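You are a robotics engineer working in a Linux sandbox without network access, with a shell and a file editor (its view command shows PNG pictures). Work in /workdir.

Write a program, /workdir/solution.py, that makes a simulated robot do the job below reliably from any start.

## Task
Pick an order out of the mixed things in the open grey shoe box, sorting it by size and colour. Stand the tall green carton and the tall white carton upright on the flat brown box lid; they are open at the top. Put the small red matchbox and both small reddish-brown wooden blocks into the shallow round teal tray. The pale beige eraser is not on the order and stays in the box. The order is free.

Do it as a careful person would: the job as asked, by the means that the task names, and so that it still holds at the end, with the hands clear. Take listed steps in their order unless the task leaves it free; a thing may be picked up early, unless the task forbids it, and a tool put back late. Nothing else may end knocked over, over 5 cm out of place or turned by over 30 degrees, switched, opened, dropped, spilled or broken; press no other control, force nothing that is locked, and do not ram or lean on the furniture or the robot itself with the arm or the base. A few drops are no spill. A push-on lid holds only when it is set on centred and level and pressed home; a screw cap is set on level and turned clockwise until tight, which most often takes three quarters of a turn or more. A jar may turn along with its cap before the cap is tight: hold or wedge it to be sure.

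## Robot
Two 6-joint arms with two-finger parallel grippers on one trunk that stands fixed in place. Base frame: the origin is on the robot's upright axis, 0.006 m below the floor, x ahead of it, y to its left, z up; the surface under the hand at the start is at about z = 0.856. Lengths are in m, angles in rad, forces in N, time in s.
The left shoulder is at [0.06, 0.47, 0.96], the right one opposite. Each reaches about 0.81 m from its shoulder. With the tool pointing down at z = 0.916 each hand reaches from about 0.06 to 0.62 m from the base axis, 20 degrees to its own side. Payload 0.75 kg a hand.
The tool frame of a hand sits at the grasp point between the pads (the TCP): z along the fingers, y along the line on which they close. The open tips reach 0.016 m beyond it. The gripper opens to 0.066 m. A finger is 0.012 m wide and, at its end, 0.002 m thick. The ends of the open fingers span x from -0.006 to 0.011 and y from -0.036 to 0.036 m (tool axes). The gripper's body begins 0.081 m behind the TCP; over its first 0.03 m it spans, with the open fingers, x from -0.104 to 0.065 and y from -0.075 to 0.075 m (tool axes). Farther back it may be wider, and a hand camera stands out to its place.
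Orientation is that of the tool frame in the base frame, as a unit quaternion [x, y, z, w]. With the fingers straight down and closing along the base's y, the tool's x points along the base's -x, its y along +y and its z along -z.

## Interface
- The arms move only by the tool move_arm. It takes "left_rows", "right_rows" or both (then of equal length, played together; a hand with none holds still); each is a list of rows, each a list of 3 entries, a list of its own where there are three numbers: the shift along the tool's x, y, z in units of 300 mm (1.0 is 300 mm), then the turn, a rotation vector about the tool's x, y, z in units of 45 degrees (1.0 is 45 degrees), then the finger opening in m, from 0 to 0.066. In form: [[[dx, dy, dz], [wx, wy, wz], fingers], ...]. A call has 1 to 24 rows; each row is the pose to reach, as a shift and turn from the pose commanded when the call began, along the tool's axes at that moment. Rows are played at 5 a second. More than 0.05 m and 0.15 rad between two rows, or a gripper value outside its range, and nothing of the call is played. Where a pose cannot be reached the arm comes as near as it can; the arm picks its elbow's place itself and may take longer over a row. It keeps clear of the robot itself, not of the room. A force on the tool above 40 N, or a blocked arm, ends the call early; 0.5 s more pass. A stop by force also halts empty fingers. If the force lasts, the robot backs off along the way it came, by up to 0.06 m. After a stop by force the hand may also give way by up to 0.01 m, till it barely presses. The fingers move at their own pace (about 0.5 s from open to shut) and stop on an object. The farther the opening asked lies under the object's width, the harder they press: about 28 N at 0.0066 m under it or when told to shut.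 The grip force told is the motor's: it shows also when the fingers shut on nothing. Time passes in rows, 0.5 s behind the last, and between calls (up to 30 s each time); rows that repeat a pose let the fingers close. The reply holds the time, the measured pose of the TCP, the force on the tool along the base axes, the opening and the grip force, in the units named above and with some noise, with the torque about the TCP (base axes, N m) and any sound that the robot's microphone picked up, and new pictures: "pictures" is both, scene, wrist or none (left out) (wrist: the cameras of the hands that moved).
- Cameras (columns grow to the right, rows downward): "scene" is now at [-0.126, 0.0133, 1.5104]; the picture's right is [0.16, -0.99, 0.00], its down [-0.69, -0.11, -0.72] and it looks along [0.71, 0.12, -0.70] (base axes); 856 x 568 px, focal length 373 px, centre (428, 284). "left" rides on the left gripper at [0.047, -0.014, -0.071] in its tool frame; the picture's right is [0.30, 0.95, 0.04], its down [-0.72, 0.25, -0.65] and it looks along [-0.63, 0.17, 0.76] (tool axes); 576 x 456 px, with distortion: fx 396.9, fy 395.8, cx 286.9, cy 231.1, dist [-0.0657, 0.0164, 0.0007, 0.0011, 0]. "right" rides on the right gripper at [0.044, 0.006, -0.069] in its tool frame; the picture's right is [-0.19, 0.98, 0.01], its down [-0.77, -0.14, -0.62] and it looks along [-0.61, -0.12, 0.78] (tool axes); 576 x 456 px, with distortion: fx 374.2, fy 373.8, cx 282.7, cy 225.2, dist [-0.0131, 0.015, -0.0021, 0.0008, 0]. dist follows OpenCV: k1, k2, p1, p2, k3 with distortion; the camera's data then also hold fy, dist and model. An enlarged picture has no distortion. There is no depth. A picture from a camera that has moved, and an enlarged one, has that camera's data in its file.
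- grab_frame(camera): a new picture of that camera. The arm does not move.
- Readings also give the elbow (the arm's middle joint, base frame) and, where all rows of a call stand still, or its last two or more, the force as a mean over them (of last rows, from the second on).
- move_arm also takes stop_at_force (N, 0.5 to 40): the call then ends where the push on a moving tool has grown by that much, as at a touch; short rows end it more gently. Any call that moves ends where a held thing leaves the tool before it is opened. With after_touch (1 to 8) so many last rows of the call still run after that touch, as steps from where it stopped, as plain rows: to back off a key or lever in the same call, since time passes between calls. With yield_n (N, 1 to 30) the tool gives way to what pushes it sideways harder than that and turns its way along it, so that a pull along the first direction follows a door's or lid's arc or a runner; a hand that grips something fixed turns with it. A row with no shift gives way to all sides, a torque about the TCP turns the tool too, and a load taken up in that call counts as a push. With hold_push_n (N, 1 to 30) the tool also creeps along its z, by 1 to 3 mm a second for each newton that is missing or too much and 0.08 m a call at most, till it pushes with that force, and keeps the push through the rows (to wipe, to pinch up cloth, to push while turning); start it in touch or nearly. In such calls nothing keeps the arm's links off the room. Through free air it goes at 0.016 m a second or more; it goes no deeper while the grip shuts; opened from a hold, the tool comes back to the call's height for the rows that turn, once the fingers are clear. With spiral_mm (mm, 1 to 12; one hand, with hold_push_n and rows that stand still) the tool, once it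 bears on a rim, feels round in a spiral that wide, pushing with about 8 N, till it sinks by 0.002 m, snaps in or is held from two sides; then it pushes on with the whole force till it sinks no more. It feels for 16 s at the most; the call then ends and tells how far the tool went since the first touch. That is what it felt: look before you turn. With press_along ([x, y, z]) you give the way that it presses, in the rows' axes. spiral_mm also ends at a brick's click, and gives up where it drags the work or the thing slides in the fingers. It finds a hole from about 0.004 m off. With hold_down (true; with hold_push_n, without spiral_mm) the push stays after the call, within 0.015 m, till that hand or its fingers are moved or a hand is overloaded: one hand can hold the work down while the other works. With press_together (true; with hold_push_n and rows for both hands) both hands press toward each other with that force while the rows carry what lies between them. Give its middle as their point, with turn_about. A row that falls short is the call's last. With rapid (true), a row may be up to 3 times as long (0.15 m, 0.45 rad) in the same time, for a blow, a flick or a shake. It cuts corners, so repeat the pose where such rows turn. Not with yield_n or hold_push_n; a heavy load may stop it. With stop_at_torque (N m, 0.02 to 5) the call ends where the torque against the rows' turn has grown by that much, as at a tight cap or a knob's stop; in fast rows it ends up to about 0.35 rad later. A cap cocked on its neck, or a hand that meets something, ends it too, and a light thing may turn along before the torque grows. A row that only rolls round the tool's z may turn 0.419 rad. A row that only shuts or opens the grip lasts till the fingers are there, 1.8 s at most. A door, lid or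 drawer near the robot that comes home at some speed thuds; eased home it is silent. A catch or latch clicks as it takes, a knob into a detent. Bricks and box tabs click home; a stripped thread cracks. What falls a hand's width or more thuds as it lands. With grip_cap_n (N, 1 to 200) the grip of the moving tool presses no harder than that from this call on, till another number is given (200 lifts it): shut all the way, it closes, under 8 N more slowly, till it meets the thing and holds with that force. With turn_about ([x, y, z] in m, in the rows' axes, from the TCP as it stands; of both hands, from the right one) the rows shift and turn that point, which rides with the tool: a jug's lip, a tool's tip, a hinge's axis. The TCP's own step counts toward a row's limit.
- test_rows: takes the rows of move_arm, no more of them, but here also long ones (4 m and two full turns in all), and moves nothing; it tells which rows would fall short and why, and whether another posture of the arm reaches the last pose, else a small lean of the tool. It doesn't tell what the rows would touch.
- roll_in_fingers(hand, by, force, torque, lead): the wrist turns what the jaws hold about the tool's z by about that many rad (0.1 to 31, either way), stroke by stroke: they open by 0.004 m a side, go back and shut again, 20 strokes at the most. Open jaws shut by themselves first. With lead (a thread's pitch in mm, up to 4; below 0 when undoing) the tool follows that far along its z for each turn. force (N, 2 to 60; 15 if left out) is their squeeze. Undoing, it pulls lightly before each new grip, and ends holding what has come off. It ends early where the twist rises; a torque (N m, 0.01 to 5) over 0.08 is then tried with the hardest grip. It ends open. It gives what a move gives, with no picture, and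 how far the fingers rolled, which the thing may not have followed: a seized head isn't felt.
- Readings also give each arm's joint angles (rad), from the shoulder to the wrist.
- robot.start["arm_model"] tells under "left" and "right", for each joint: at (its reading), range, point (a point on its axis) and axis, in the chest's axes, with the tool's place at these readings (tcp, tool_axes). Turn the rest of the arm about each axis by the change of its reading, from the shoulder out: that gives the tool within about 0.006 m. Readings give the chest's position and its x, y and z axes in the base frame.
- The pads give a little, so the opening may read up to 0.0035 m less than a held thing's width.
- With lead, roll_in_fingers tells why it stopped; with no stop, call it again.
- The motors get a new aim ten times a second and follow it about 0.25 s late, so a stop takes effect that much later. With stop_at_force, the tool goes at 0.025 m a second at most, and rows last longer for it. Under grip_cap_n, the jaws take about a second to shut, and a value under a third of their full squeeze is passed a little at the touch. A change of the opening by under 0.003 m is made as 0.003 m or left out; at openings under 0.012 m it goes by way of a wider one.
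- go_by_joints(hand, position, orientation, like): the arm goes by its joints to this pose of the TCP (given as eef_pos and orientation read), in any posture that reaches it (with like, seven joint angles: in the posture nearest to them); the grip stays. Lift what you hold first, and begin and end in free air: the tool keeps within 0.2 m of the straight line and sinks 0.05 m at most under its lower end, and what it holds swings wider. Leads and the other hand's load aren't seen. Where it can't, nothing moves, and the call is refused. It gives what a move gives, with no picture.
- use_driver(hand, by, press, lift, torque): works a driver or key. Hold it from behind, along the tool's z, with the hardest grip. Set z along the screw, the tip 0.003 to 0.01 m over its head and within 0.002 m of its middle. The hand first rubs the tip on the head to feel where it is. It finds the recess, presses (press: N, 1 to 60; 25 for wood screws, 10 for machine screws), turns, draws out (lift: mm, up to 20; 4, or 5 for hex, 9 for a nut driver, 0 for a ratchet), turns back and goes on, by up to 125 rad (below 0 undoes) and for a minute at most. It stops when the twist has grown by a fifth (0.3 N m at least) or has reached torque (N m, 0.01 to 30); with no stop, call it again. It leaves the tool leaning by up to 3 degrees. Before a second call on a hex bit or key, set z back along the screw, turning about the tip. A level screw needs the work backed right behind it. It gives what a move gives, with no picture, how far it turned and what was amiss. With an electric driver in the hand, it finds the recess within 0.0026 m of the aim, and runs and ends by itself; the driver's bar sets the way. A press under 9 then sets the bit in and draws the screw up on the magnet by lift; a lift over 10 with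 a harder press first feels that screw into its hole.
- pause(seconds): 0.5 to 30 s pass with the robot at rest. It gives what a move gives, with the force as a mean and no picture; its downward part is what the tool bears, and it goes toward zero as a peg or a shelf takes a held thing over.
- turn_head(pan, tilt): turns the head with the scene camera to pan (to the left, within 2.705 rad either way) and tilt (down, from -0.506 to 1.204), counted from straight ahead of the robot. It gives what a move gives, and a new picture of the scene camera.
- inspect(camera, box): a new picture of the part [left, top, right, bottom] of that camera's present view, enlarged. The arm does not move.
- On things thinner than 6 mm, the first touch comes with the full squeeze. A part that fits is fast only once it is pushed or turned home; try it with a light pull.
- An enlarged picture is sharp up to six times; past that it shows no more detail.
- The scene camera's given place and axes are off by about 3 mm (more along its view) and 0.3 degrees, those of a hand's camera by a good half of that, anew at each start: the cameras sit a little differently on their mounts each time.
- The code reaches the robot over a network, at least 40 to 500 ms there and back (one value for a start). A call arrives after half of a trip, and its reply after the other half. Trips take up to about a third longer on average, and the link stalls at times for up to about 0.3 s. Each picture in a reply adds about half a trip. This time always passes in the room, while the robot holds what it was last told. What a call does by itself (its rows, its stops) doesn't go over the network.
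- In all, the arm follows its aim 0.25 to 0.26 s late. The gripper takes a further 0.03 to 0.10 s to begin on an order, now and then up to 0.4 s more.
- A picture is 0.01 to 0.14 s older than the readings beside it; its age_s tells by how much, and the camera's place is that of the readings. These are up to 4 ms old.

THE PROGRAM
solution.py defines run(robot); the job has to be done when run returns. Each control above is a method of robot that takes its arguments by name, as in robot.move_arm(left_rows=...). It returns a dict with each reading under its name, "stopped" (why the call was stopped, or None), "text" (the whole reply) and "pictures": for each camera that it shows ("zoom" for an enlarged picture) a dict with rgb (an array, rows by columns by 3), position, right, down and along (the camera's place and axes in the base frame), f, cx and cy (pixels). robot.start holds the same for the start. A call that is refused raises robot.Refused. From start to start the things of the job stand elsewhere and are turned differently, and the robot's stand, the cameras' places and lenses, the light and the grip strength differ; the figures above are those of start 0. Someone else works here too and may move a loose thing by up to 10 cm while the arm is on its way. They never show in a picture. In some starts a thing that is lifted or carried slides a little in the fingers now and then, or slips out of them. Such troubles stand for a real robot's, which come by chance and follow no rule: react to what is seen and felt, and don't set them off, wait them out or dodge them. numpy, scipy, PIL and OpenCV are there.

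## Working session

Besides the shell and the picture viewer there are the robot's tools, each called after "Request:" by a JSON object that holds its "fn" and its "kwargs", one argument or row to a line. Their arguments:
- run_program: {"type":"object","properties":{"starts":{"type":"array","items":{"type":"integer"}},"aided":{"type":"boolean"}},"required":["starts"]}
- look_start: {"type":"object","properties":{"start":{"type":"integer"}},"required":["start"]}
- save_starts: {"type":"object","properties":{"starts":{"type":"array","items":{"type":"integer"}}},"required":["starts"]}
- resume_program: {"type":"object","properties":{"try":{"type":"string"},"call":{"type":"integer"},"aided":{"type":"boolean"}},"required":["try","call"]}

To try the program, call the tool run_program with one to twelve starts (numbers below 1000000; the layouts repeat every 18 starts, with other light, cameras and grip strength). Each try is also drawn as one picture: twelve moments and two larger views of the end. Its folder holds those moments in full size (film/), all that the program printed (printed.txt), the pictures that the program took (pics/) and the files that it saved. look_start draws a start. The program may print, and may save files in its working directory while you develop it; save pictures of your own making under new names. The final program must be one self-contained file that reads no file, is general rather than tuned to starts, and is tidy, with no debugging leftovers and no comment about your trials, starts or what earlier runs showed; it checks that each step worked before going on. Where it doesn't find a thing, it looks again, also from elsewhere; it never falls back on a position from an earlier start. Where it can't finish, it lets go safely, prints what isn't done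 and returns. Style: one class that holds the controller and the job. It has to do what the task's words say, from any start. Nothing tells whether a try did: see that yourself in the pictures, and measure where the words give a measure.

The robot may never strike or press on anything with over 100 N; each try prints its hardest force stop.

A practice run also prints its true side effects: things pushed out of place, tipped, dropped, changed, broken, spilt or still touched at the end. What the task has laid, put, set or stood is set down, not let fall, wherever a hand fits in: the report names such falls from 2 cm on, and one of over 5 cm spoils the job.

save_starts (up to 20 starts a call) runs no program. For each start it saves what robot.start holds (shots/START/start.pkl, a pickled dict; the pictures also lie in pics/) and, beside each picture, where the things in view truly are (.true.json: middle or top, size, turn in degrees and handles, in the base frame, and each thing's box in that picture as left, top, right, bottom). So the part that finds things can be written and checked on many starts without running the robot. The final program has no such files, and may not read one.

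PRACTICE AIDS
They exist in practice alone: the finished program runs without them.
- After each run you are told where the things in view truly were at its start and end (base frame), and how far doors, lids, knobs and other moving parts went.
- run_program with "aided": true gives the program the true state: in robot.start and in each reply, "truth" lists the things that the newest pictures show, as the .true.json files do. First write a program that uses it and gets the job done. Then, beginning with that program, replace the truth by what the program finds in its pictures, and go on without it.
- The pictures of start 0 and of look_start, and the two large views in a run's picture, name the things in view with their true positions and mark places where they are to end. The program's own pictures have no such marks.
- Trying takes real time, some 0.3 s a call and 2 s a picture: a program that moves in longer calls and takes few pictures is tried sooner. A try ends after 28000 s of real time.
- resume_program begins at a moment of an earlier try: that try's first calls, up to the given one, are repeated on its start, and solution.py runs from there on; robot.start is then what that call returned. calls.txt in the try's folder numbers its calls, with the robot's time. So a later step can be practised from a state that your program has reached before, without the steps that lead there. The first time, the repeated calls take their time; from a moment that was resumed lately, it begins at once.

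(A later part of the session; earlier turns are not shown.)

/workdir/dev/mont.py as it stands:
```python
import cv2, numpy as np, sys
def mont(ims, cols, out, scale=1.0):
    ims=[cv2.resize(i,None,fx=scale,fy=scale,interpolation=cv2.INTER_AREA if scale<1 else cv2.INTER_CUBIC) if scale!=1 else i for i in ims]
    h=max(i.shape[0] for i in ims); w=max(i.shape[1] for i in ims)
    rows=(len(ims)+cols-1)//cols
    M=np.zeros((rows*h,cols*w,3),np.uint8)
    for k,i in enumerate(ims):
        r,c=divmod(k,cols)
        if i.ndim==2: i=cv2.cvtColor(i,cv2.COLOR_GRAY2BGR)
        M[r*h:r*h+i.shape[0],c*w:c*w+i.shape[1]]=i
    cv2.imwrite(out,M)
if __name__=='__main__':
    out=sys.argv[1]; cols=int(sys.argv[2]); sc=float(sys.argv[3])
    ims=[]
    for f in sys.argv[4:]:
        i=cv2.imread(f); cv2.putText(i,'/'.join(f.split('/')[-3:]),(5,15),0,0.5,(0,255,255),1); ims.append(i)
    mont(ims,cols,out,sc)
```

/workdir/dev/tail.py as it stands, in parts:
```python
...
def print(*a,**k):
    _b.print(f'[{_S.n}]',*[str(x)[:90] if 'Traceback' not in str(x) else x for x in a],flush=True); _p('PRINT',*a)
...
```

```bash
cd /workdir && cat src/e_plan.py
```

```text
# ---------------------------------------------------------------- planning

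PINCH = np.array([0.003, 0.0, 0.01])
EASY_REACH, LOADED_REACH = 0.556, 0.53
LIFTING_LEVER = 0.57
# A carton is carried so high that it clears the wall even if it slides in the fingers unnoticed.
HEADROOM, CARTON_HEADROOM = 0.032, 0.05
DETOUR, TOO_COSTLY = 2.0, 24.0
TWISTS = np.radians(np.arange(-135, 136, 15))


def frame_points(low, high, spacing):
    """Points along the edges of a cuboid and over its face at the high z."""
    points = grid(*[np.linspace(a, b, int(np.ceil((b - a) / spacing)) + 1) for a, b in zip(low, high)])
    outermost = np.isclose(points, low) | np.isclose(points, high)
    return points[(outermost.sum(1) > 1) | np.isclose(points[:, 2], high[2])]


def skin_of(thing):
    """Points along a thing's edges and over its underside, in its own frame."""
    return frame_points(-thing.size / 2, thing.size / 2, thing.size.max() / 8) * [1, 1, -1] + thing.size[2] / 2 * UP


def finger_points(opening):
    """Points on the tapering part of the finger on the tool's +y side."""
    back, across, outer = grid(np.linspace(0, 1, 9), (-1, 0, 1), (0, 1)).T
    return np.c_[0.003 * (1 - back) + across * (0.006 + 0.027 * back),
                 opening / 2 + 0.002 * back + outer * (0.003 + 0.024 * back), 0.016 - 0.063 * back]


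def past_fingers(camera, opening):
    """A view that is given in the tool's frame, with the fingers taken out of its usable part."""
    first, second = (silhouette(camera, finger_points(opening) * [1, side, 1], 8) for side in (1, -1))
    return changed(camera, usable=camera.usable * ~(first | second))


def hand_points(hand, opening):
    """Points on the fingers with their slides, and on the gripper's body, in the tool's frame."""
    finger = np.r_[finger_points(opening), frame_points([-0.024, opening / 2 + 0.004, -0.073],
                                                        [0.024, opening / 2 + 0.029, -0.055], 0.016)]
    rail = frame_points([-0.028, -0.075, -0.098], [0.025, 0.075, -0.073], 0.015)
    camera = frame_points([0.043, -0.012, -0.09], [0.067, 0.012, -0.068], 0.0125) + [0, 0.015 * SIDE[hand], 0]
    bracket = frame_points([-0.104, -0.022, -0.137], [-0.03, 0.022, -0.096], 0.015)
    wrist = frame_points([-0.04, -0.04, -0.22], [0.04, 0.04, -0.135], 0.03)
    return np.r_[finger, finger * [1, -1, 1]], np.r_[rail, camera, bracket, wrist]


def hand_bounds(hand, opening, position, axes):
    """An upright cuboid around a hand, as a thing."""
    points = carry(np.concatenate(hand_points(hand, opening)), position, axes)
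    size = np.ptp(points, axis=0)
    return new_thing("hand", points.min(0) + size * [0.5, 0.5, 0], size=size + [0.02, 0.02, 0.1])


def clutter_behind(holder):
    """A cuboid that stands for whatever is on the table behind the box, the lid or the tray."""
    extent = np.ptp(corners(holder), axis=0) / 2
    return holder.position + [extent[0] + 0.17, 0, 0.075], np.eye(3), np.array([0.15, extent[1], 0.075])


def clearance(points, things):
    """How far a body, given by its points in one pose or many, stays clear of the things.

    It has to be wholly inside the box or wholly outside it, and may brush a small thing.
    """
    cuboids, room = [], 1.0
    for thing in things:
        if thing.name in HOLDERS:
            cuboids.append(clutter_behind(thing))
        else:
            cuboids += solids(changed(thing, size=thing.size - 0.004 * (thing.size.max() < 0.1) * (1 - UP)))
        if thing.name == "box":
            inward, above = margin(thing, points), points[..., 2] - top_of(thing)
            room = np.maximum(beyond(inward - WALL, above).min(-1), beyond(-inward, above).min(-1))
    return np.minimum(room, gaps(points, cuboids).min(-1))


def shortfall(value, limit, ample):
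    """A cost that is nil for an ample value, 2 at the limit and grows steeply beyond it."""
    lack = np.maximum((ample - value) / (ample - limit), 0)
    return 2 * lack ** 2 + 30 * np.maximum(lack - 1, 0)


def strain(hand, positions, axes):
    """Cost of tool poses that bring the arm near full stretch, or a joint near its end."""
    _, shoulder, elbow, roll, pitch, twist = np.moveaxis(inverse(hand, positions, axes), -1, 0)
    return (shortfall(elbow, 0.72, 0.95) + shortfall(elbow, 2.9, 2.6) + shortfall(shoulder, 1.15, 1.0)
            + shortfall(abs(roll), 2.2, 1.6) + shortfall(pitch, 2.1, 1.95) + shortfall(pitch, 0.2, 0.45)
            + shortfall(abs(twist), 2.9, 2.75))


def lever(hand, positions, axes):
    """How far out from the shoulder the weight of an arm and a carton hangs, for these tool poses."""
    return norm((positions - 0.25 * WRIST_TO_TCP * axes[..., 2] - SHOULDER[hand])[..., :2])


def effort(grasp, positions, axes, may_slide):
    """Cost of paths that take a carton far out, above all where the shoulder has to raise it."""
    joints, levers = inverse(grasp.hand, positions, axes), lever(grasp.hand, positions, axes)
    raised_at = (levers[..., :-1] * (np.diff(joints[..., 1]) < -0.003)).max(-1)
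    return (np.minimum(shortfall(raised_at, grasp.strength, grasp.strength - 0.025), 4 if may_slide else np.inf)
            + shortfall(levers.max(-1), 0.608, 0.56) + shortfall(joints[..., 2].min(-1), 1.0, 1.2))


def eased(hand, positions, axes, pivots, most, reach=EASY_REACH):
    """Tool poses leant about the pivots toward the shoulder, as far as reach asks and `most` allows."""
    out, wrist = pivots - SHOULDER[hand], positions - WRIST_TO_TCP * axes[..., 2] - pivots
    hinge = unit(np.cross(out, UP))
    along, across = (out * wrist).sum(-1), (out * np.cross(wrist, hinge)).sum(-1)
    wanted = (reach ** 2 - norm(out) ** 2 - norm(wrist) ** 2) / 2 / np.hypot(along, across)
    lean = np.clip(np.arccos(np.clip(wanted, -1, 1)) - np.arctan2(across, along) % (2 * np.pi), 0, most)
    turns = spin(hinge * lean[..., None])
    return pivots + (turns @ (positions - pivots)[..., None])[..., 0], turns @ axes


def rise(hand, position, axes, height):
    """Poses of the tool on its way straight up to a height."""
    steps = np.linspace(0, max(height - position[2], 0), 7)
    positions = position + steps[:, None] * UP
    return eased(hand, positions, axes, positions, np.clip(8 * (steps - 0.01), 0, 1.2))


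def swing(hand, start, end):
    """Poses of the tool while the joints turn evenly from one pose to another."""
    return forward(hand, np.linspace(inverse(hand, *start), inverse(hand, *end), 18))


def route(hand, start, end, opening, things):
    """Poses that take an empty hand up, across and down, no higher than the obstacles call for."""
    cloud, routes = np.concatenate(hand_points(hand, opening)), []
    for height in np.arange(min(start[0][2], end[0][2]), max(start[0][2], end[0][2], 1.2) + 0.03, 0.03):
        up, down = rise(hand, *start, height), rise(hand, *end, height)
        across = swing(hand, (up[0][-1], up[1][-1]), (down[0][-1], down[1][-1]))
        poses = [np.concatenate([first, second, third[::-1]]) for first, second, third in zip(up, across, down)]
        room = clearance(carry(cloud, *poses), things)
        away = [norm(carry(cloud[::20], *poses) - carry(cloud[::20], *pose)).max(-1) for pose in (start, end)]
        wanted = np.minimum(0.03, np.minimum(room[0] + 0.1 * away[0], room[-1] + 0.1 * away[1]))
        routes.append((shortfall((room - wanted).min(), -0.015, 0) + strain(hand, *poses).max() + height, poses))
    return min(routes, key=lambda entry: entry[0])[1]


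def mounted(camera, position, axes):
    """A view that is given in the tool's frame, in the base frame."""
    return changed(camera, eye=position + axes @ camera.eye, axes=axes @ camera.axes)


def pose_gaps(positions, axes, pose):
    """How far tool poses are from another one, a turn counted at the fingers' length."""
    return norm(positions - pose[0]) + 0.06 * norm(spin_vector(axes @ pose[1].T))


def outlook(arm, points, distance, things, earlier):
    """A tool pose from which an arm's camera looks down on the points, unlike the earlier poses."""
    hand, camera = arm.hand, past_fingers(arm.camera, OPEN)
    forth, aside, roll = grid((-0.2, 0, 0.2, 0.4), (-0.4, -0.2, 0, 0.2, 0.4), np.arange(24) * np.pi / 12).T
    looking = turn("YXZ", -forth, aside, roll) @ DOWN
    axes = looking @ camera.axes.T
    positions = points.mean(0) - distance * looking[..., 2] - axes @ camera.eye
    way = abs(inverse(hand, positions, axes) - inverse(hand, *arm.command)).max(-1)
    missed = np.mean(~shows(camera, (points - positions[:, None]) @ axes), axis=-1)
    costs = (strain(hand, positions, axes) + 6 * missed + 3 * (forth ** 2 + aside ** 2) + 0.15 * way
             + sum(shortfall(pose_gaps(positions, axes, pose), 0.04, 0.18) for pose in earlier))
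    best = np.argsort(costs)[:60]
    room = clearance(carry(np.concatenate(hand_points(hand, OPEN)), positions[best], axes[best]), things)
    best = best[np.argmin(costs[best] + shortfall(room, 0.025, 0.05))]
    return positions[best], axes[best]


def carton_grasps(carton):
    """Grasps across a carton, over its middle, with the hand's camera looking down."""
    way, tilt, depth, aside = grid((0, np.pi), np.radians(np.arange(-6, 80, 6)),
                                   (0.031, 0.037, 0.044, 0.052), (-1, 0, 1)).T
    axes = turn("XZY", -0.05 * aside, way, tilt) @ DOWN
    play = (OPEN - carton.size[1]) / 2
    offsets = np.c_[0 * aside, 0.5 * play * aside, carton.size[2] - depth] - axes @ PINCH
    costs = 0.4 * tilt ** 2 + shortfall(depth, 0.022, 0.052) + 0.8 * abs(aside)
    return [Record(offset=offsets, axes=axes, cost=costs, opening=OPEN, width=carton.size[1])]


def small_grasps(thing):
    """Grasps across a small thing and along it, with the finger tips down on the ground."""
    way, skew, tilt, roll = np.radians(grid((0, 180), range(-20, 21, 10), range(-48, 49, 8), range(-20, 21, 5))).T
    families = []
    for (quarter, width), spare in itertools.product(enumerate(thing.size[1::-1]), (0.013, 0.022)):
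        opening = min(width + spare, OPEN)
        axes = turn("ZXY", quarter * np.pi / 2 + way + skew, roll, tilt) @ DOWN
        offsets = -axes @ PINCH * [1, 1, 0]
        offsets[:, 2] = abs(axes[:, 2]) @ [0.006, opening / 2, 0.016] - 0.003 * axes[:, 2, 0]
        play = opening * np.cos(skew) * np.cos(roll) - 0.012 * abs(np.sin(skew)) - width
        bite = thing.size[2] - (opening + width) / 2 * abs(np.sin(roll))
        costs = (6 * skew ** 2 + 0.8 * tilt ** 2 + 5 * roll ** 2
                 + shortfall(play, 0.005, 0.02) + shortfall(bite, 0.004, 0.012))
        families.append(Record(offset=offsets, axes=axes, cost=costs, opening=opening, width=width))
    return families


def touches(thing):
    """Ways to set the tips of the shut fingers on top of a small thing, in the form of grasps."""
    way, tilt, roll = np.radians(grid(range(0, 360, 15), range(-40, 41, 8), range(-36, 37, 6))).T
    axes = turn("ZXY", way, roll, tilt) @ DOWN
    tips = [0.003, 0, 0.016] - np.clip(0.04 * axes[:, 2], -0.006, 0.006) * [1, 0.5, 0]
    offsets = thing.size[2] * UP - (axes @ tips[..., None])[..., 0]
    return [Record(offset=offsets + [along * thing.size[0], 0, 0], axes=axes,
                   cost=tilt ** 2 + roll ** 2 + 2 * abs(along), opening=0.0) for along in (-0.25, 0, 0.25)]


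def grasp_pose(thing, grasp):
    return thing.position + (thing.axes @ grasp.offset[..., None])[..., 0], thing.axes @ grasp.axes


def way_in(thing, grasp):
    """Seven tool poses, from where the hand hovers over a thing down to the grasp."""
    position, axes = grasp_pose(thing, grasp)
    positions = carry(np.linspace(1, 0, 7)[:, None] * grasp.back, position, thing.axes)
    above = positions[..., 2] - thing.position[..., None, 2] - thing.size[2]
    return eased(grasp.hand, positions, axes[..., None, :, :], positions, np.clip(5 * (above - 0.005), 0, 0.3))


def best_grasps(arm, thing, others, families=None, count=24):
    """The grasps of a thing that leave an arm most reach and room, each with its way in."""
    hand, grasps, top = arm.hand, [], points_of(thing, grid((-0.5, 0, 0.5), (-0.5, 0, 0.5), [1]))
    for family in families or (carton_grasps if thing.name in CARTONS else small_grasps)(thing):
        (fingers, body), camera = hand_points(hand, family.opening), past_fingers(arm.camera, family.opening)

        def crowding(positions, axes):
            room = np.minimum(clearance(carry(fingers, positions, axes), others),
                              clearance(carry(body, positions, axes), others + [thing]) - 0.002)
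            return shortfall(room, 0.001, 0.012)

        positions, axes = grasp_pose(thing, family)
        family.cost += sum(shortfall(pose_gaps(positions, axes, pose), -0.01, 0.03) for pose in arm.failed_grasps)
        costs = family.cost + strain(hand, positions, axes)
        likely = np.flatnonzero(costs < 5)
        likely = likely[np.argsort(costs[likely] + crowding(positions[likely], axes[likely]))]
        distinct = np.sort(np.unique(axes[likely].round(3), axis=0, return_index=True)[1])
        for index in likely[distinct[:count]]:
            offset, axes = family.offset[index], family.axes[index]
            ways = []
            for slant in (0, 0.5, 1):
                back = unit((1 - slant) * (UP - axes[2, 1] * axes[:, 1]) - slant * axes[:, 2])
                back *= min((thing.size[2] + 0.052 - offset[2]) / back[2], 0.16)
                grasp = changed(family, hand=hand, strength=arm.strength, offset=offset, axes=axes, back=back)
                poses = way_in(thing, grasp)
                view = mounted(camera, poses[0][0], poses[1][0])
                grasp.sight = np.mean(shows(view, top) & ~hidden(view.eye, top, solids(*others)))
                grasp.cost = (family.cost[index] + strain(hand, *poses).max() + crowding(*poses).max()
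                              + 4 * (1 - grasp.sight) ** 2)
                ways.append(grasp)
            grasps.append(cheapest(ways))
    return sorted(grasps, key=lambda grasp: grasp.cost)[:count]


def cheapest(choices):
    return min(choices, key=lambda choice: choice.cost, default=Record(cost=np.inf))


# A carrying path has six poses on the way up, seven on the way across and six on the way down.
WAY_UP, WAY_ACROSS, WAY_DOWN = slice(0, 6), slice(5, 14), slice(13, 18)
PROGRESS = np.r_[np.zeros(5), np.linspace(0, 1, 9), np.ones(5)]
LIFTED = np.r_[np.linspace(0, 1, 6), np.ones(7), np.linspace(1, 0, 6)]


def carrying_path(thing, grasp, place, twist, height):
    """Tool poses that carry a thing at a height to a place, or to each of many, and turn it by `twist`."""
    feet = thing.position + PROGRESS[:, None] * (place - thing.position)[..., None, :]
    feet[..., 2] += LIFTED * (height - feet[..., 2])
    axes = turn("Z", yaw_of(thing) + PROGRESS * np.asarray(twist)[..., None])
    lean, reach = (0.35, LOADED_REACH) if thing.name in CARTONS else (0.9, EASY_REACH)
    ground = np.where(PROGRESS > 0, place[..., 2:], np.minimum(place[..., 2:], thing.position[2]))
    lean *= np.clip((feet[..., 2] - ground - 0.025) / 0.09, 0, 1)
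    positions, axes = eased(grasp.hand, feet + axes @ grasp.offset, axes @ grasp.axes, feet, lean, reach)
    dip = abs((axes @ grasp.axes.T)[..., 2, :2]) @ thing.size[:2] / 2
    return positions + dip[..., None] * UP, axes


def plan_move(thing, grasps, holder, spots, spot_costs, height, others, twists=TWISTS):
    """The cheapest way to carry a thing, with one of the grasps, to one of the spots on a holder."""
    index, twists = np.repeat(range(len(spots)), len(twists)), np.tile(twists, len(spots))
    places, basic = carry(spots[index], holder.position, holder.axes), spot_costs[index] + 0.08 * twists ** 2
    skin, standing = skin_of(thing), turn("Z", yaw_of(thing) + twists)
    sides = carry(skin[skin[:, 2] > 0.005], places, standing)
    basic += shortfall(np.minimum(clearance(sides, others), margin(holder, sides).min(-1) - WALL), 0.008, 0.025)
    shortlist = []
    for grasp in grasps:
        hand = grasp.hand
        positions, axes = carrying_path(thing, grasp, places, twists, height)
        leaving = way_in(changed(thing, position=places, axes=standing), grasp)
        costs = (grasp.cost + basic + np.maximum(strain(hand, positions, axes).max(1), strain(hand, *leaving).max(1))
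                 + shortfall(abs(np.diff(inverse(hand, positions, axes), axis=1)).max((1, 2)), 1.0, 0.5))
        if thing.name in CARTONS:
            costs += effort(grasp, positions, axes, holder.name == "box")
        shortlist += [Record(thing=thing, grasp=grasp, holder=holder, place=places[at], twist=twists[at],
                             height=height, cost=costs[at]) for at in np.argsort(costs)[:40]]
    plans = []
    for plan in sorted(shortlist, key=lambda plan: plan.cost)[:200]:
        if plan.cost > min(cheapest(plans).cost - 0.1, TOO_COSTLY):
            break
        positions, axes = carrying_path(thing, plan.grasp, plan.place, plan.twist, height)
        cloud = np.concatenate(hand_points(plan.grasp.hand, plan.grasp.opening))
        leaving = way_in(placed(plan), plan.grasp)
        room = clearance(np.r_[carry(cloud, positions[1:], axes[1:]), carry(cloud, *leaving)], others).min()
        held = clearance(carry((skin - plan.grasp.offset) @ plan.grasp.axes, positions, axes), others)
        plan.cost += (shortfall(room, 0.001, 0.012) + shortfall(held[WAY_ACROSS][1:].min(), 0.006, 0.025)
                      + shortfall(held[WAY_UP].min() - min(held[0], 0.012), -0.011, 0))
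        plans.append(plan)
    return cheapest(plans)


def placed(plan):
    """The thing of a plan as it will stand afterwards."""
    return changed(plan.thing, position=plan.place, axes=turn("Z", yaw_of(plan.thing) + plan.twist))


def plan_onto_lid(carton, grasps, box, lid, others):
    """The best way to stand a carton on the lid; the first one goes to the half far from the box."""
    half = np.sign(within(lid, box.position)[1])
    for other in others:
        if other.name in CARTONS and margin(lid, other.position) > 0:
            half = np.sign(within(lid, other.position)[1])
    spots = grid((-0.025, 0, 0.025), np.linspace(-0.085, 0.085, 7), [lid.size[2]])
    costs = (norm(spots[:, :2] - [0, -0.07 * half]) / 0.08) ** 2 + DETOUR * (spots[:, 1] * half > -0.01)
    return plan_move(carton, grasps, lid, spots, costs, top_of(box) + CARTON_HEADROOM, others)


def plan_relays(thing, grasps, box, others, taker):
    """For each turn, the best way to lift a thing to a place in the box nearer to the hand that takes it on."""
    span, urge = (0.117, 35) if thing.name in CARTONS else (0.06, 2)
    spots = grid((-0.032, -0.018, 0, 0.025), np.linspace(-span, span, 19), [FLOOR])
    distances = np.maximum(norm((spots - within(box, SHOULDER[taker]))[:, :2]), 0.53)
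    costs = urge * (distances - distances.min())
    return [plan_move(thing, grasps, box, spots, costs, thing.position[2] + HEADROOM, others, [twist])
            for twist in TWISTS]


def plan_brace(arm, box, others):
    """The best way for a hand to hold the box by its near wall, leaning out over its own end."""
    near, end = np.sign(within(box, SHOULDER[arm.hand])[:2])
    spot = [near * (box.size[0] - WALL) / 2, end * (box.size[1] / 2 - 0.055), box.size[2] - 0.014]
    wall = new_thing("wall", box.position + box.axes @ spot, yaw_of(box) + end * np.pi / 2, (0.02, WALL, 0.014))
    tilt, way = np.radians(grid(range(0, 31, 10), (0, 180))).T
    axes = turn("YZ", tilt, way) @ DOWN
    family = Record(offset=-axes @ PINCH, axes=axes, cost=2 * (tilt.max() - tilt), opening=0.04)
    grasp = cheapest(best_grasps(arm, wall, [other for other in others if other is not box], [family]))
    return Record(thing=wall, grasp=grasp, cost=grasp.cost)


def plan_drags(arm, thing, brace, others):
    """Ways to drag a small thing over the floor of the box, toward the hand that holds the box."""
    grasp = brace.grasp
    others = others + [hand_bounds(grasp.hand, 0, *grasp_pose(brace.thing, grasp))]
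    grasps, cloud = best_grasps(arm, thing, others, touches(thing), 60), np.concatenate(hand_points(arm.hand, 0))
    ahead, plans = unit((brace.thing.position - thing.position) * [1, 1, 0]), []
    for veer, length in itertools.product((-0.5, -0.25, 0, 0.25, 0.5), (0.035, 0.055, 0.075)):
        places = thing.position + np.linspace(0, length, 7)[:, None] * (turn("Z", veer) @ ahead)
        play = clearance(carry(skin_of(thing), places, thing.axes), others)
        basic = 0.5 * brace.cost + veer ** 2 + shortfall(play.min() - min(play[0], 0.012), -0.004, 0)
        ways = []
        for grasp in grasps:
            poses = grasp_pose(changed(thing, position=places), grasp)
            costs = strain(arm.hand, *poses) + shortfall(clearance(carry(cloud, *poses), others), 0.001, 0.012)
            ways.append(Record(thing=thing, grasp=grasp, brace=brace, place=places[-1], twist=0.0,
                               cost=basic + grasp.cost + costs.max() - costs[0]))
        plans.append(cheapest(ways))
    return plans


def plan_into_tray(thing, grasps, box, tray, others):
    """The best way to lay a small thing into the tray, at best on one of three spots around its middle."""
    radius, angle = grid((0.025, 0.042), np.arange(12) * np.pi / 6).T
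    spots = np.c_[radius * np.cos(angle), radius * np.sin(angle), np.full(len(angle), FLOOR)] @ tray.axes
    costs = 60 * (0.042 - radius) + 0.6 * (1 - np.cos(3 * angle)) + 0.2 * (1 - np.cos(angle))
    return plan_move(thing, grasps, tray, spots, costs, top_of(box) + HEADROOM, others)
```

```bash
cd /workdir && P=runs/030_start5005/pics; python dev/mont.py /tmp/m5005.png 2 0.9 $P/044_zoom.png $P/063_zoom.png $P/083_zoom.png $P/087_zoom.png $P/090_zoom.png $P/107_zoom.png; python -c "
from PIL import Image
print(Image.open('/tmp/m5005.png').size)"
```

```text
(1540, 1533)
```

View /tmp/m5005.png

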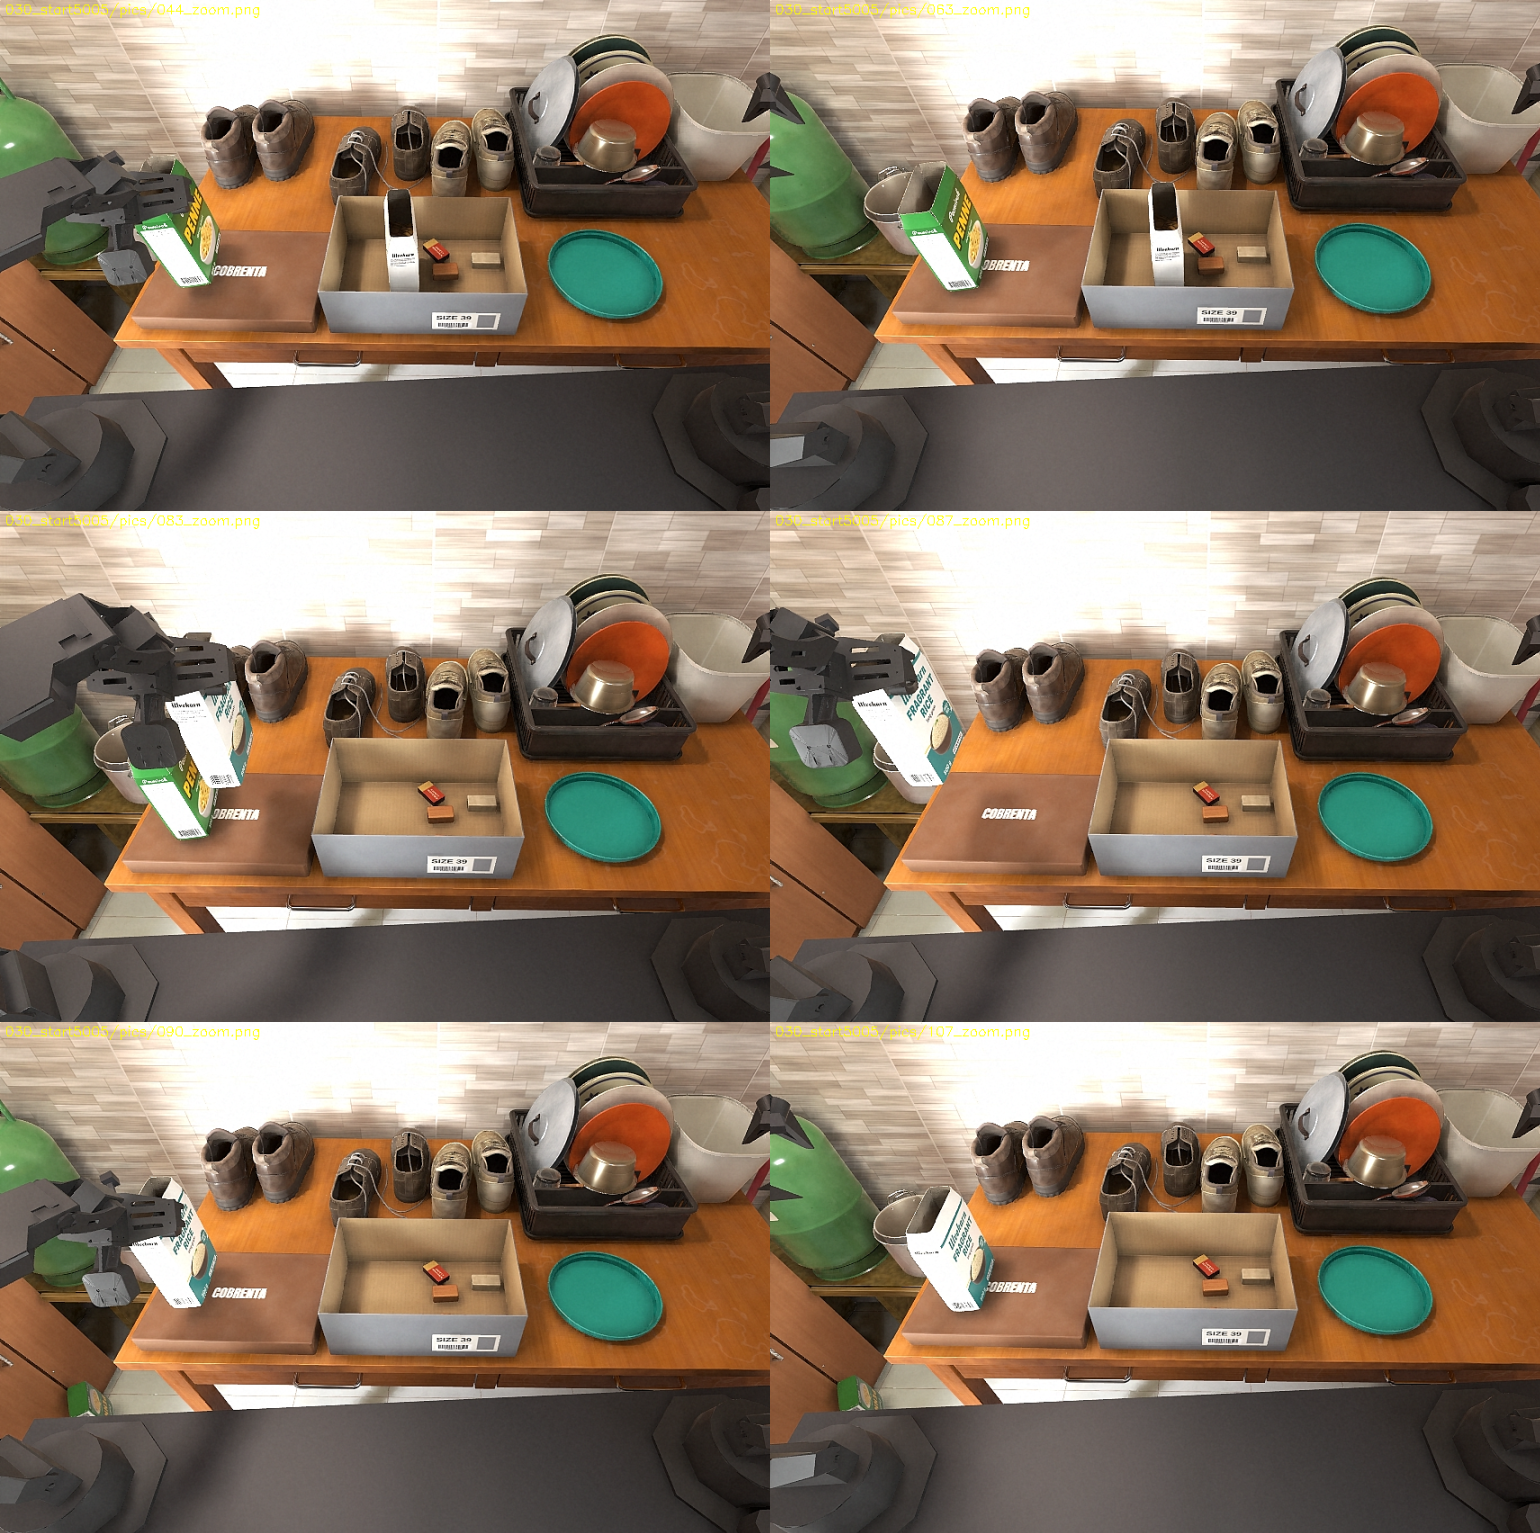

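```bash
cd /workdir && cat src/b_things.py src/c_vision.py
```

```text
# ---------------------------------------------------------------- the things

HOLDERS = ("box", "lid", "tray")
CARTONS = ("green carton", "white carton")
SMALL, SMALL_COUNT = ("matchbox", "block"), 3
WALL, FLOOR = 0.003, 0.004
USUAL_SIZE = {
    "box": (0.2205, 0.3205, 0.12), "lid": (0.209, 0.309, 0.0355), "tray": (0.208, 0.208, 0.021),
    "green carton": (0.121, 0.056, 0.191), "white carton": (0.115, 0.0482, 0.17),
    "matchbox": (0.053, 0.03, 0.014), "block": (0.05, 0.03, 0.02), "eraser": (0.055, 0.028, 0.02)}
# A carton bulges between its corners, and above its shoulder the flaps lean in toward the mouth.
CARTON_SHOULDER = (0.985, 0.937, 0.86)
CARTON_MOUTH = {"green carton": (0.92, 0.805, 1.015), "white carton": (0.88, 0.71, 1.012)}


def new_thing(name, position, yaw=0.0, size=None):
    """A thing with the middle of its foot at `position`."""
    return Record(name=name, position=np.array(position, float), axes=turn("Z", yaw),
                  size=np.array(USUAL_SIZE[name] if size is None else size, float), match=0.0)


def changed(record, **fields):
    return Record(**{**vars(record), **fields})


def yaw_of(thing):
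    return np.arctan2(thing.axes[..., 1, 0], thing.axes[..., 0, 0])


def displacement(thing, other):
    """How far a thing lies from another pose of itself, a turn counted at its ends."""
    skew = 0 if thing.name == "tray" else abs(np.sin(yaw_of(thing) - yaw_of(other)))
    return norm(thing.position - other.position) + skew * thing.size[0] / 2


def ordered(things):
    """Those of the small things that are on the order."""
    return [thing for thing in things if thing.name in SMALL]


def top_of(thing):
    return thing.position[2] + thing.size[2]


def within(thing, points):
    """Points in a thing's own frame."""
    return (points - thing.position) @ thing.axes


def grid(*ranges):
    return np.array(list(itertools.product(*ranges)), float)


def ring(along, across, height):
    return np.array([[along, across, 2 * height], [-along, across, 2 * height],
                     [-along, -across, 2 * height], [along, -across, 2 * height]]) / 2


def points_of(thing, shares):
    """Points that are given as shares of a thing's size, in the base frame."""
    return carry(shares * thing.size, thing.position, thing.axes)


def corners(thing):
    return points_of(thing, np.r_[ring(1, 1, 0), ring(1, 1, 1)])


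def margin(holder, points):
    """How far points lie inside the outline of the box, the lid or the tray, seen from above."""
    local = within(holder, points)[..., :2]
    if holder.name == "tray":
        return holder.size[0] / 2 - norm(local)
    return (holder.size[:2] / 2 - abs(local)).min(-1)


def on_table(points, things):
    """Which points lie outside the box, the lid and the tray, seen from above."""
    return np.all([margin(thing, points) < -0.005 for thing in things if thing.name in HOLDERS], axis=0)


def solids(*things):
    """The cuboids that make up things, each as middle, axes and half size."""
    cuboids = []
    for thing in things:
        length, width, height = thing.size
        parts = [([0, 0, height / 2], thing.size)]
        if thing.name == "box":
            parts = [([way * (length - WALL) / 2, 0, height / 2], [WALL, width, height]) for way in (1, -1)]
            parts += [([0, way * (width - WALL) / 2, height / 2], [length, WALL, height]) for way in (1, -1)]
        elif thing.name == "tray":
            parts = []
        elif thing.name in CARTONS:
            parts = [([0, 0, 0.46 * height], thing.size * [1, 1, 0.92]),
                     ([0, 0, height / 2], thing.size * CARTON_MOUTH[thing.name])]
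        cuboids += [(thing.position + thing.axes @ at, thing.axes, np.array(size) / 2) for at, size in parts]
    return cuboids


def beyond(*offsets):
    """Distance from a body, given the offsets from its faces; below zero inside it."""
    outside = np.sqrt(sum(np.maximum(offset, 0) ** 2 for offset in offsets))
    return outside + np.minimum(functools.reduce(np.maximum, offsets), 0)


def gaps(points, cuboids):
    """Distance of each point from the nearest of the cuboids."""
    result = np.ones(points.shape[:-1])
    for middle, axes, half in cuboids:
        result = np.minimum(result, beyond(*np.moveaxis(abs((points - middle) @ axes) - half, -1, 0)))
    return result


def hidden(eye, points, cuboids):
    """Which points have one of the cuboids between them and the eye."""
    result = np.zeros(len(points), bool)
    reach = 1 - 0.004 / norm(points - eye)
    for middle, axes, half in cuboids:
        start, run = (eye - middle) @ axes, (points - eye) @ axes + 1e-12
        near, far = np.sort([(-half + 0.0005 - start) / run, (half - 0.0005 - start) / run], axis=0)
        result |= np.maximum(near.max(-1), 0) < np.minimum(far.min(-1), reach)
    return result


def facing(thing, eye):
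    """Which of the four sides of a thing are turned toward the eye."""
    x, y, _ = within(thing, eye) / thing.size
    return np.array([y, -x, -y, x]) > 0.5


def outline(thing, eye, count):
    """About `count` strokes along the edges that a thing shows: point pairs, as shares of its size."""
    size, seen = thing.size, facing(thing, eye)
    foot, shoulder, top, lines = ring(1, 1, 0), ring(1, 1, 1), ring(1, 1, 1), []
    if thing.name == "tray":
        angles = np.linspace(0, 2 * np.pi, count + 1)
        rim = np.c_[np.cos(angles) / 2, np.sin(angles) / 2, np.ones(count + 1)]
        rim[(rim * (within(thing, eye) / size - rim))[:, :2].sum(-1) > 0, 2] = 0.2
        lines = list(zip(rim, rim[1:]))
    else:
        if thing.name == "box":
            top -= np.sign(top) * WALL / size * np.c_[seen[[3, 1, 1, 3]], seen[[0, 0, 2, 2]], [0] * 4]
            floor = ring(*(1 - 2 * WALL / size[:2]), FLOOR / size[2])
            lines += list(zip(floor, floor + 0.95 * UP)) + list(zip(floor, np.roll(floor, 1, axis=0)))
        elif thing.name in CARTONS:
            shoulder, top = ring(*CARTON_SHOULDER), ring(*CARTON_MOUTH[thing.name])
            foot = shoulder * [1, 1, 0]
        for side in range(4):
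            lines.append((top[side], top[side - 3]))
            if seen[side]:
                lines.append((foot[side], foot[side - 3]))
            if seen[side] or seen[side - 1]:
                lines.append((foot[side], shoulder[side]))
    lengths = np.array([norm((end - start) * size) for start, end in lines])
    strokes = []
    for (start, end), number in zip(lines, np.maximum(1, np.rint(count * lengths / lengths.sum()))):
        shares = (np.arange(number)[:, None] + [0.5, 0.55]) / number
        strokes.append(start + (0.05 + 0.9 * shares.reshape(-1, 1)) * (end - start))
    return np.concatenate(strokes)


def patches(thing, eye):
    """Points at which a thing shows its own colour, as shares of its size."""
    steps = np.linspace(-0.4, 0.4, 5)
    top = grid(steps, steps, [1]) * ([0.8, 0.8, 0.2] if thing.name == "tray" else 1)
    if thing.name not in ("box", "lid") + CARTONS:
        return top
    foot = ring(0.97, 0.92, 0) if thing.name in CARTONS else ring(1, 1, 0)
    heights = (0.82, 0.87, 0.92) if thing.name in CARTONS else (0.3, 0.6, 0.85)
    sides = [foot[side] + (0.5 + step) * (foot[side - 3] - foot[side]) + height * UP
             for side in np.flatnonzero(facing(thing, eye)) for step, height in grid(steps, heights)]
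    return np.reshape(sides + list(top) * (thing.name == "lid"), (-1, 3))


# ---------------------------------------------------------------- pictures

EDGE_BINS = 16


def make_view(picture):
    """A picture without distortion, as brightness and two hues, with maps of its edges."""
    rgb, f = picture["rgb"], picture["f"]
    centre = np.array([picture["cx"], picture["cy"]]) - 0.5
    if picture.get("dist") is not None:
        lens = np.array([[f, 0, centre[0]], [0, picture.get("fy", f), centre[1]], [0, 0, 1]])
        ideal = np.array([[f, 0, centre[0]], [0, f, centre[1]], [0, 0, 1]])
        maps = cv2.initUndistortRectifyMap(lens, np.array(picture["dist"], float), None, ideal,
                                           rgb.shape[1::-1], cv2.CV_32FC1)
        rgb = cv2.remap(rgb, *maps, cv2.INTER_LINEAR, borderMode=cv2.BORDER_REPLICATE)
    red, green, blue = cv2.split(np.log(cv2.GaussianBlur(rgb.astype(np.float32), (0, 0), 1.5) + 8))
    lab = cv2.cvtColor(cv2.GaussianBlur(rgb.astype(np.float32) / 255, (0, 0), 0.9), cv2.COLOR_RGB2Lab)
    lab *= np.float32([1, 1.5, 1.5]) / (cv2.blur(lab[..., 0], (15, 15)) + 30)[..., None]
    axes = Rotation.from_matrix(np.c_[picture["right"], picture["down"], picture["along"]])
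    usable = np.zeros(rgb.shape[:2], np.uint8)
    usable[4:-4, 4:-4] = 1
    return Record(rgb=rgb, lab=lab, colour=np.dstack([(red + green + blue) / 3, red - green, green - blue]),
                  f=f, centre=centre, eye=np.array(picture["position"], float), axes=axes.as_matrix(),
                  usable=usable, edge_gap=edge_gaps(lab), masks={})


def edge_gaps(lab):
    """For each direction, how far each pixel is from the nearest edge that runs that way, in thirds."""
    dx, dy = (cv2.Sobel(lab, cv2.CV_32F, a, 1 - a) / 8 for a in (1, 0))
    xx, yy, xy = (dx * dx).sum(-1), (dy * dy).sum(-1), (dx * dy).sum(-1)
    across = np.arctan2(2 * xy, xx - yy) / 2
    strength = 1e4 * np.sqrt(np.hypot(2 * xy, xx - yy))
    least = max(70.0, 2.5 * float(np.percentile(strength, 30)))
    edges = cv2.Canny((strength * np.cos(across)).astype(np.int16),
                      (strength * np.sin(across)).astype(np.int16), least, 2 * least, L2gradient=True)
    bins = (across / np.pi + 0.5) * EDGE_BINS
    maps = []
    for index in range(EDGE_BINS):
        alike = abs((bins - index + EDGE_BINS / 2) % EDGE_BINS - EDGE_BINS / 2) < 1.3
        distances = cv2.distanceTransform(np.uint8(~(alike & (edges > 0))), cv2.DIST_L2, 3)
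        maps.append(cv2.convertScaleAbs(distances, alpha=3))
    return np.array(maps)


def project(view, points, eye=None, axes=None):
    """Pixels of points, for the view's own camera pose or for other poses of that camera."""
    eye, axes = (view.eye, view.axes) if eye is None else (eye, axes)
    local = (points - eye[..., None, :]) @ axes
    return local[..., :2] / np.maximum(local[..., 2:], 1e-3) * view.f + view.centre


def unproject(view, pixels, height):
    """Where the rays through these pixels reach a height."""
    rays = np.c_[(np.atleast_2d(pixels) - view.centre) / view.f, np.ones(np.size(pixels) // 2)]
    rays = rays @ view.axes.T
    return view.eye + rays * (height - view.eye[2]) / np.minimum(rays[:, 2:], -1e-3)


def cells(view, pixels):
    """Row and column indices of pixels, held inside the picture."""
    rows, columns = view.usable.shape
    return (np.clip(pixels[..., 1] + 0.5, 0, rows - 1).astype(int),
            np.clip(pixels[..., 0] + 0.5, 0, columns - 1).astype(int))


def shows(view, points):
    """Which points lie in the usable part of a picture."""
    return view.usable[cells(view, project(view, points))] > 0


def silhouette(view, points, grown=0):
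    """Mask of the convex outline of those points that lie before the camera, grown by some pixels."""
    mask = np.zeros_like(view.usable)
    points = points[(points - view.eye) @ view.axes[:, 2] > 0.004]
    if len(points):
        hull = cv2.convexHull(np.int32(np.rint(project(view, points))))
        cv2.fillConvexPoly(mask, hull, 1)
        cv2.polylines(mask, [hull], True, 1, 1 + 2 * grown)
    return mask > 0


def edge_score(view, strokes, tolerance):
    """Share of the strokes (pairs of pixels along a model's edges) that lie on like edges."""
    start, run = strokes[..., 0::2, :], strokes[..., 1::2, :] - strokes[..., 0::2, :]
    bins = np.rint(np.arctan2(run[..., 1], run[..., 0]) / np.pi * EDGE_BINS).astype(int) % EDGE_BINS
    at = cells(view, start)
    match = 1 / (1 + (view.edge_gap[(bins,) + at] / (3.0 * tolerance)) ** 2)
    return np.where(view.usable[at], match, 0.3).sum(-1) / max(match.shape[-1], 10)


def stroke_slopes(draw, guess):
    """Pixels and normals of the strokes, and how each parameter shifts them along the normals."""
    strokes = draw(guess + np.r_[np.zeros((1, len(guess))), 1e-3 * np.eye(len(guess))])
    start, run = strokes[:, 0::2], strokes[0, 1::2] - strokes[0, 0::2]
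    normals = unit(run[:, ::-1] * [1, -1])
    return start[0], normals, ((start[1:] - start[0]) * normals).sum(-1).T / 1e-3


def nearest_edges(view, pixels, normals, radius):
    """Offset along each normal to the best edge within the radius, and how clear that edge is."""
    offsets = np.arange(-radius - 1.5, radius + 1.6, 0.5)
    across = pixels[:, None] + offsets[:, None] * normals[:, None]
    profile = sum(cv2.remap(view.lab, np.float32(across + step * normals[:, None, ::-1] * [1, -1]), None,
                            cv2.INTER_LINEAR, borderMode=cv2.BORDER_REPLICATE) for step in (-2, 0, 2))
    slope = norm(profile[:, 4:] - profile[:, :-4]) / 6
    before, middle, after, offsets = slope[:, :-2], slope[:, 1:-1], slope[:, 2:], offsets[3:-3]
    peaks = middle * ((middle >= before) & (middle > after))
    best = np.arange(len(pixels)), (peaks / (1 + (offsets / radius) ** 2)).argmax(1)
    shift = 0.25 * (after - before)[best] / np.maximum((2 * middle - before - after)[best], 1e-6)
    clear = np.clip(peaks[best] / 0.02, 0, 1) ** 2 * view.usable[cells(view, pixels)]
    return offsets[best[1]] + np.clip(shift, -0.5, 0.5), clear


def polish(sketches, guess):
    """Pulls the strokes onto the nearest edges; gives the parameters and their covariance."""
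    for radius in (4, 3, 3, 2, 2):
        parts = []
        for view, draw in sketches:
            pixels, normals, slopes = stroke_slopes(draw, guess)
            parts.append((slopes, *nearest_edges(view, pixels, normals, radius)))
        slopes, offsets, clear = (np.concatenate(column) for column in zip(*parts))
        step = np.zeros(len(guess))
        for _ in range(3):
            weights = 0.25 * clear / (1 + ((offsets - slopes @ step) / (0.4 * radius)) ** 2)
            covariance = np.linalg.inv(slopes.T @ (slopes * weights[:, None]) + np.eye(len(guess)))
            step = covariance @ (slopes.T @ (weights * offsets) - guess)
        guess = guess + step
    return guess, covariance


def fit(sketches, tries):
    """The best values of six parameters, each scaled to be about -1 to 1 beforehand.

    Each sketch is a view and a function that draws the strokes in it for rows of parameters.
    """
    def score(rows, tolerance):
        edges = [edge_score(view, draw(rows), tolerance) for view, draw in sketches]
        return np.mean(edges, axis=0) - 0.004 * (rows ** 2).sum(-1)

    random = np.random.default_rng(0)
    slopes = np.concatenate([stroke_slopes(draw, np.zeros(6))[2] for _, draw in sketches])
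    metric = slopes.T @ slopes / len(slopes)
    rows = np.r_[np.zeros((1, 6)), random.normal(size=(tries, 6))]
    scale = np.clip(np.sqrt(np.trace(metric)) / 3, 3, 24)
    while True:
        ranked = rows[np.argsort(-score(rows, max(0.6 * scale, 1.5)))[:400]]
        kept = []
        while len(ranked) and len(kept) < 16:
            kept.append(ranked[0])
            apart = ranked - ranked[0]
            ranked = ranked[((apart @ metric) * apart).sum(-1) > scale ** 2]
        if scale < 2:
            break
        spread = np.linalg.cholesky(np.linalg.inv(4 * np.eye(6) + 3 * metric / scale ** 2))
        around = np.repeat(kept, 70, axis=0)
        rows = np.r_[kept, around + random.normal(size=around.shape) @ spread.T]
        scale *= 0.72
    polished = [polish(sketches, row) for row in kept[:5]]
    return polished[score(np.array([row for row, _ in polished]), 1.5).argmax()]
```

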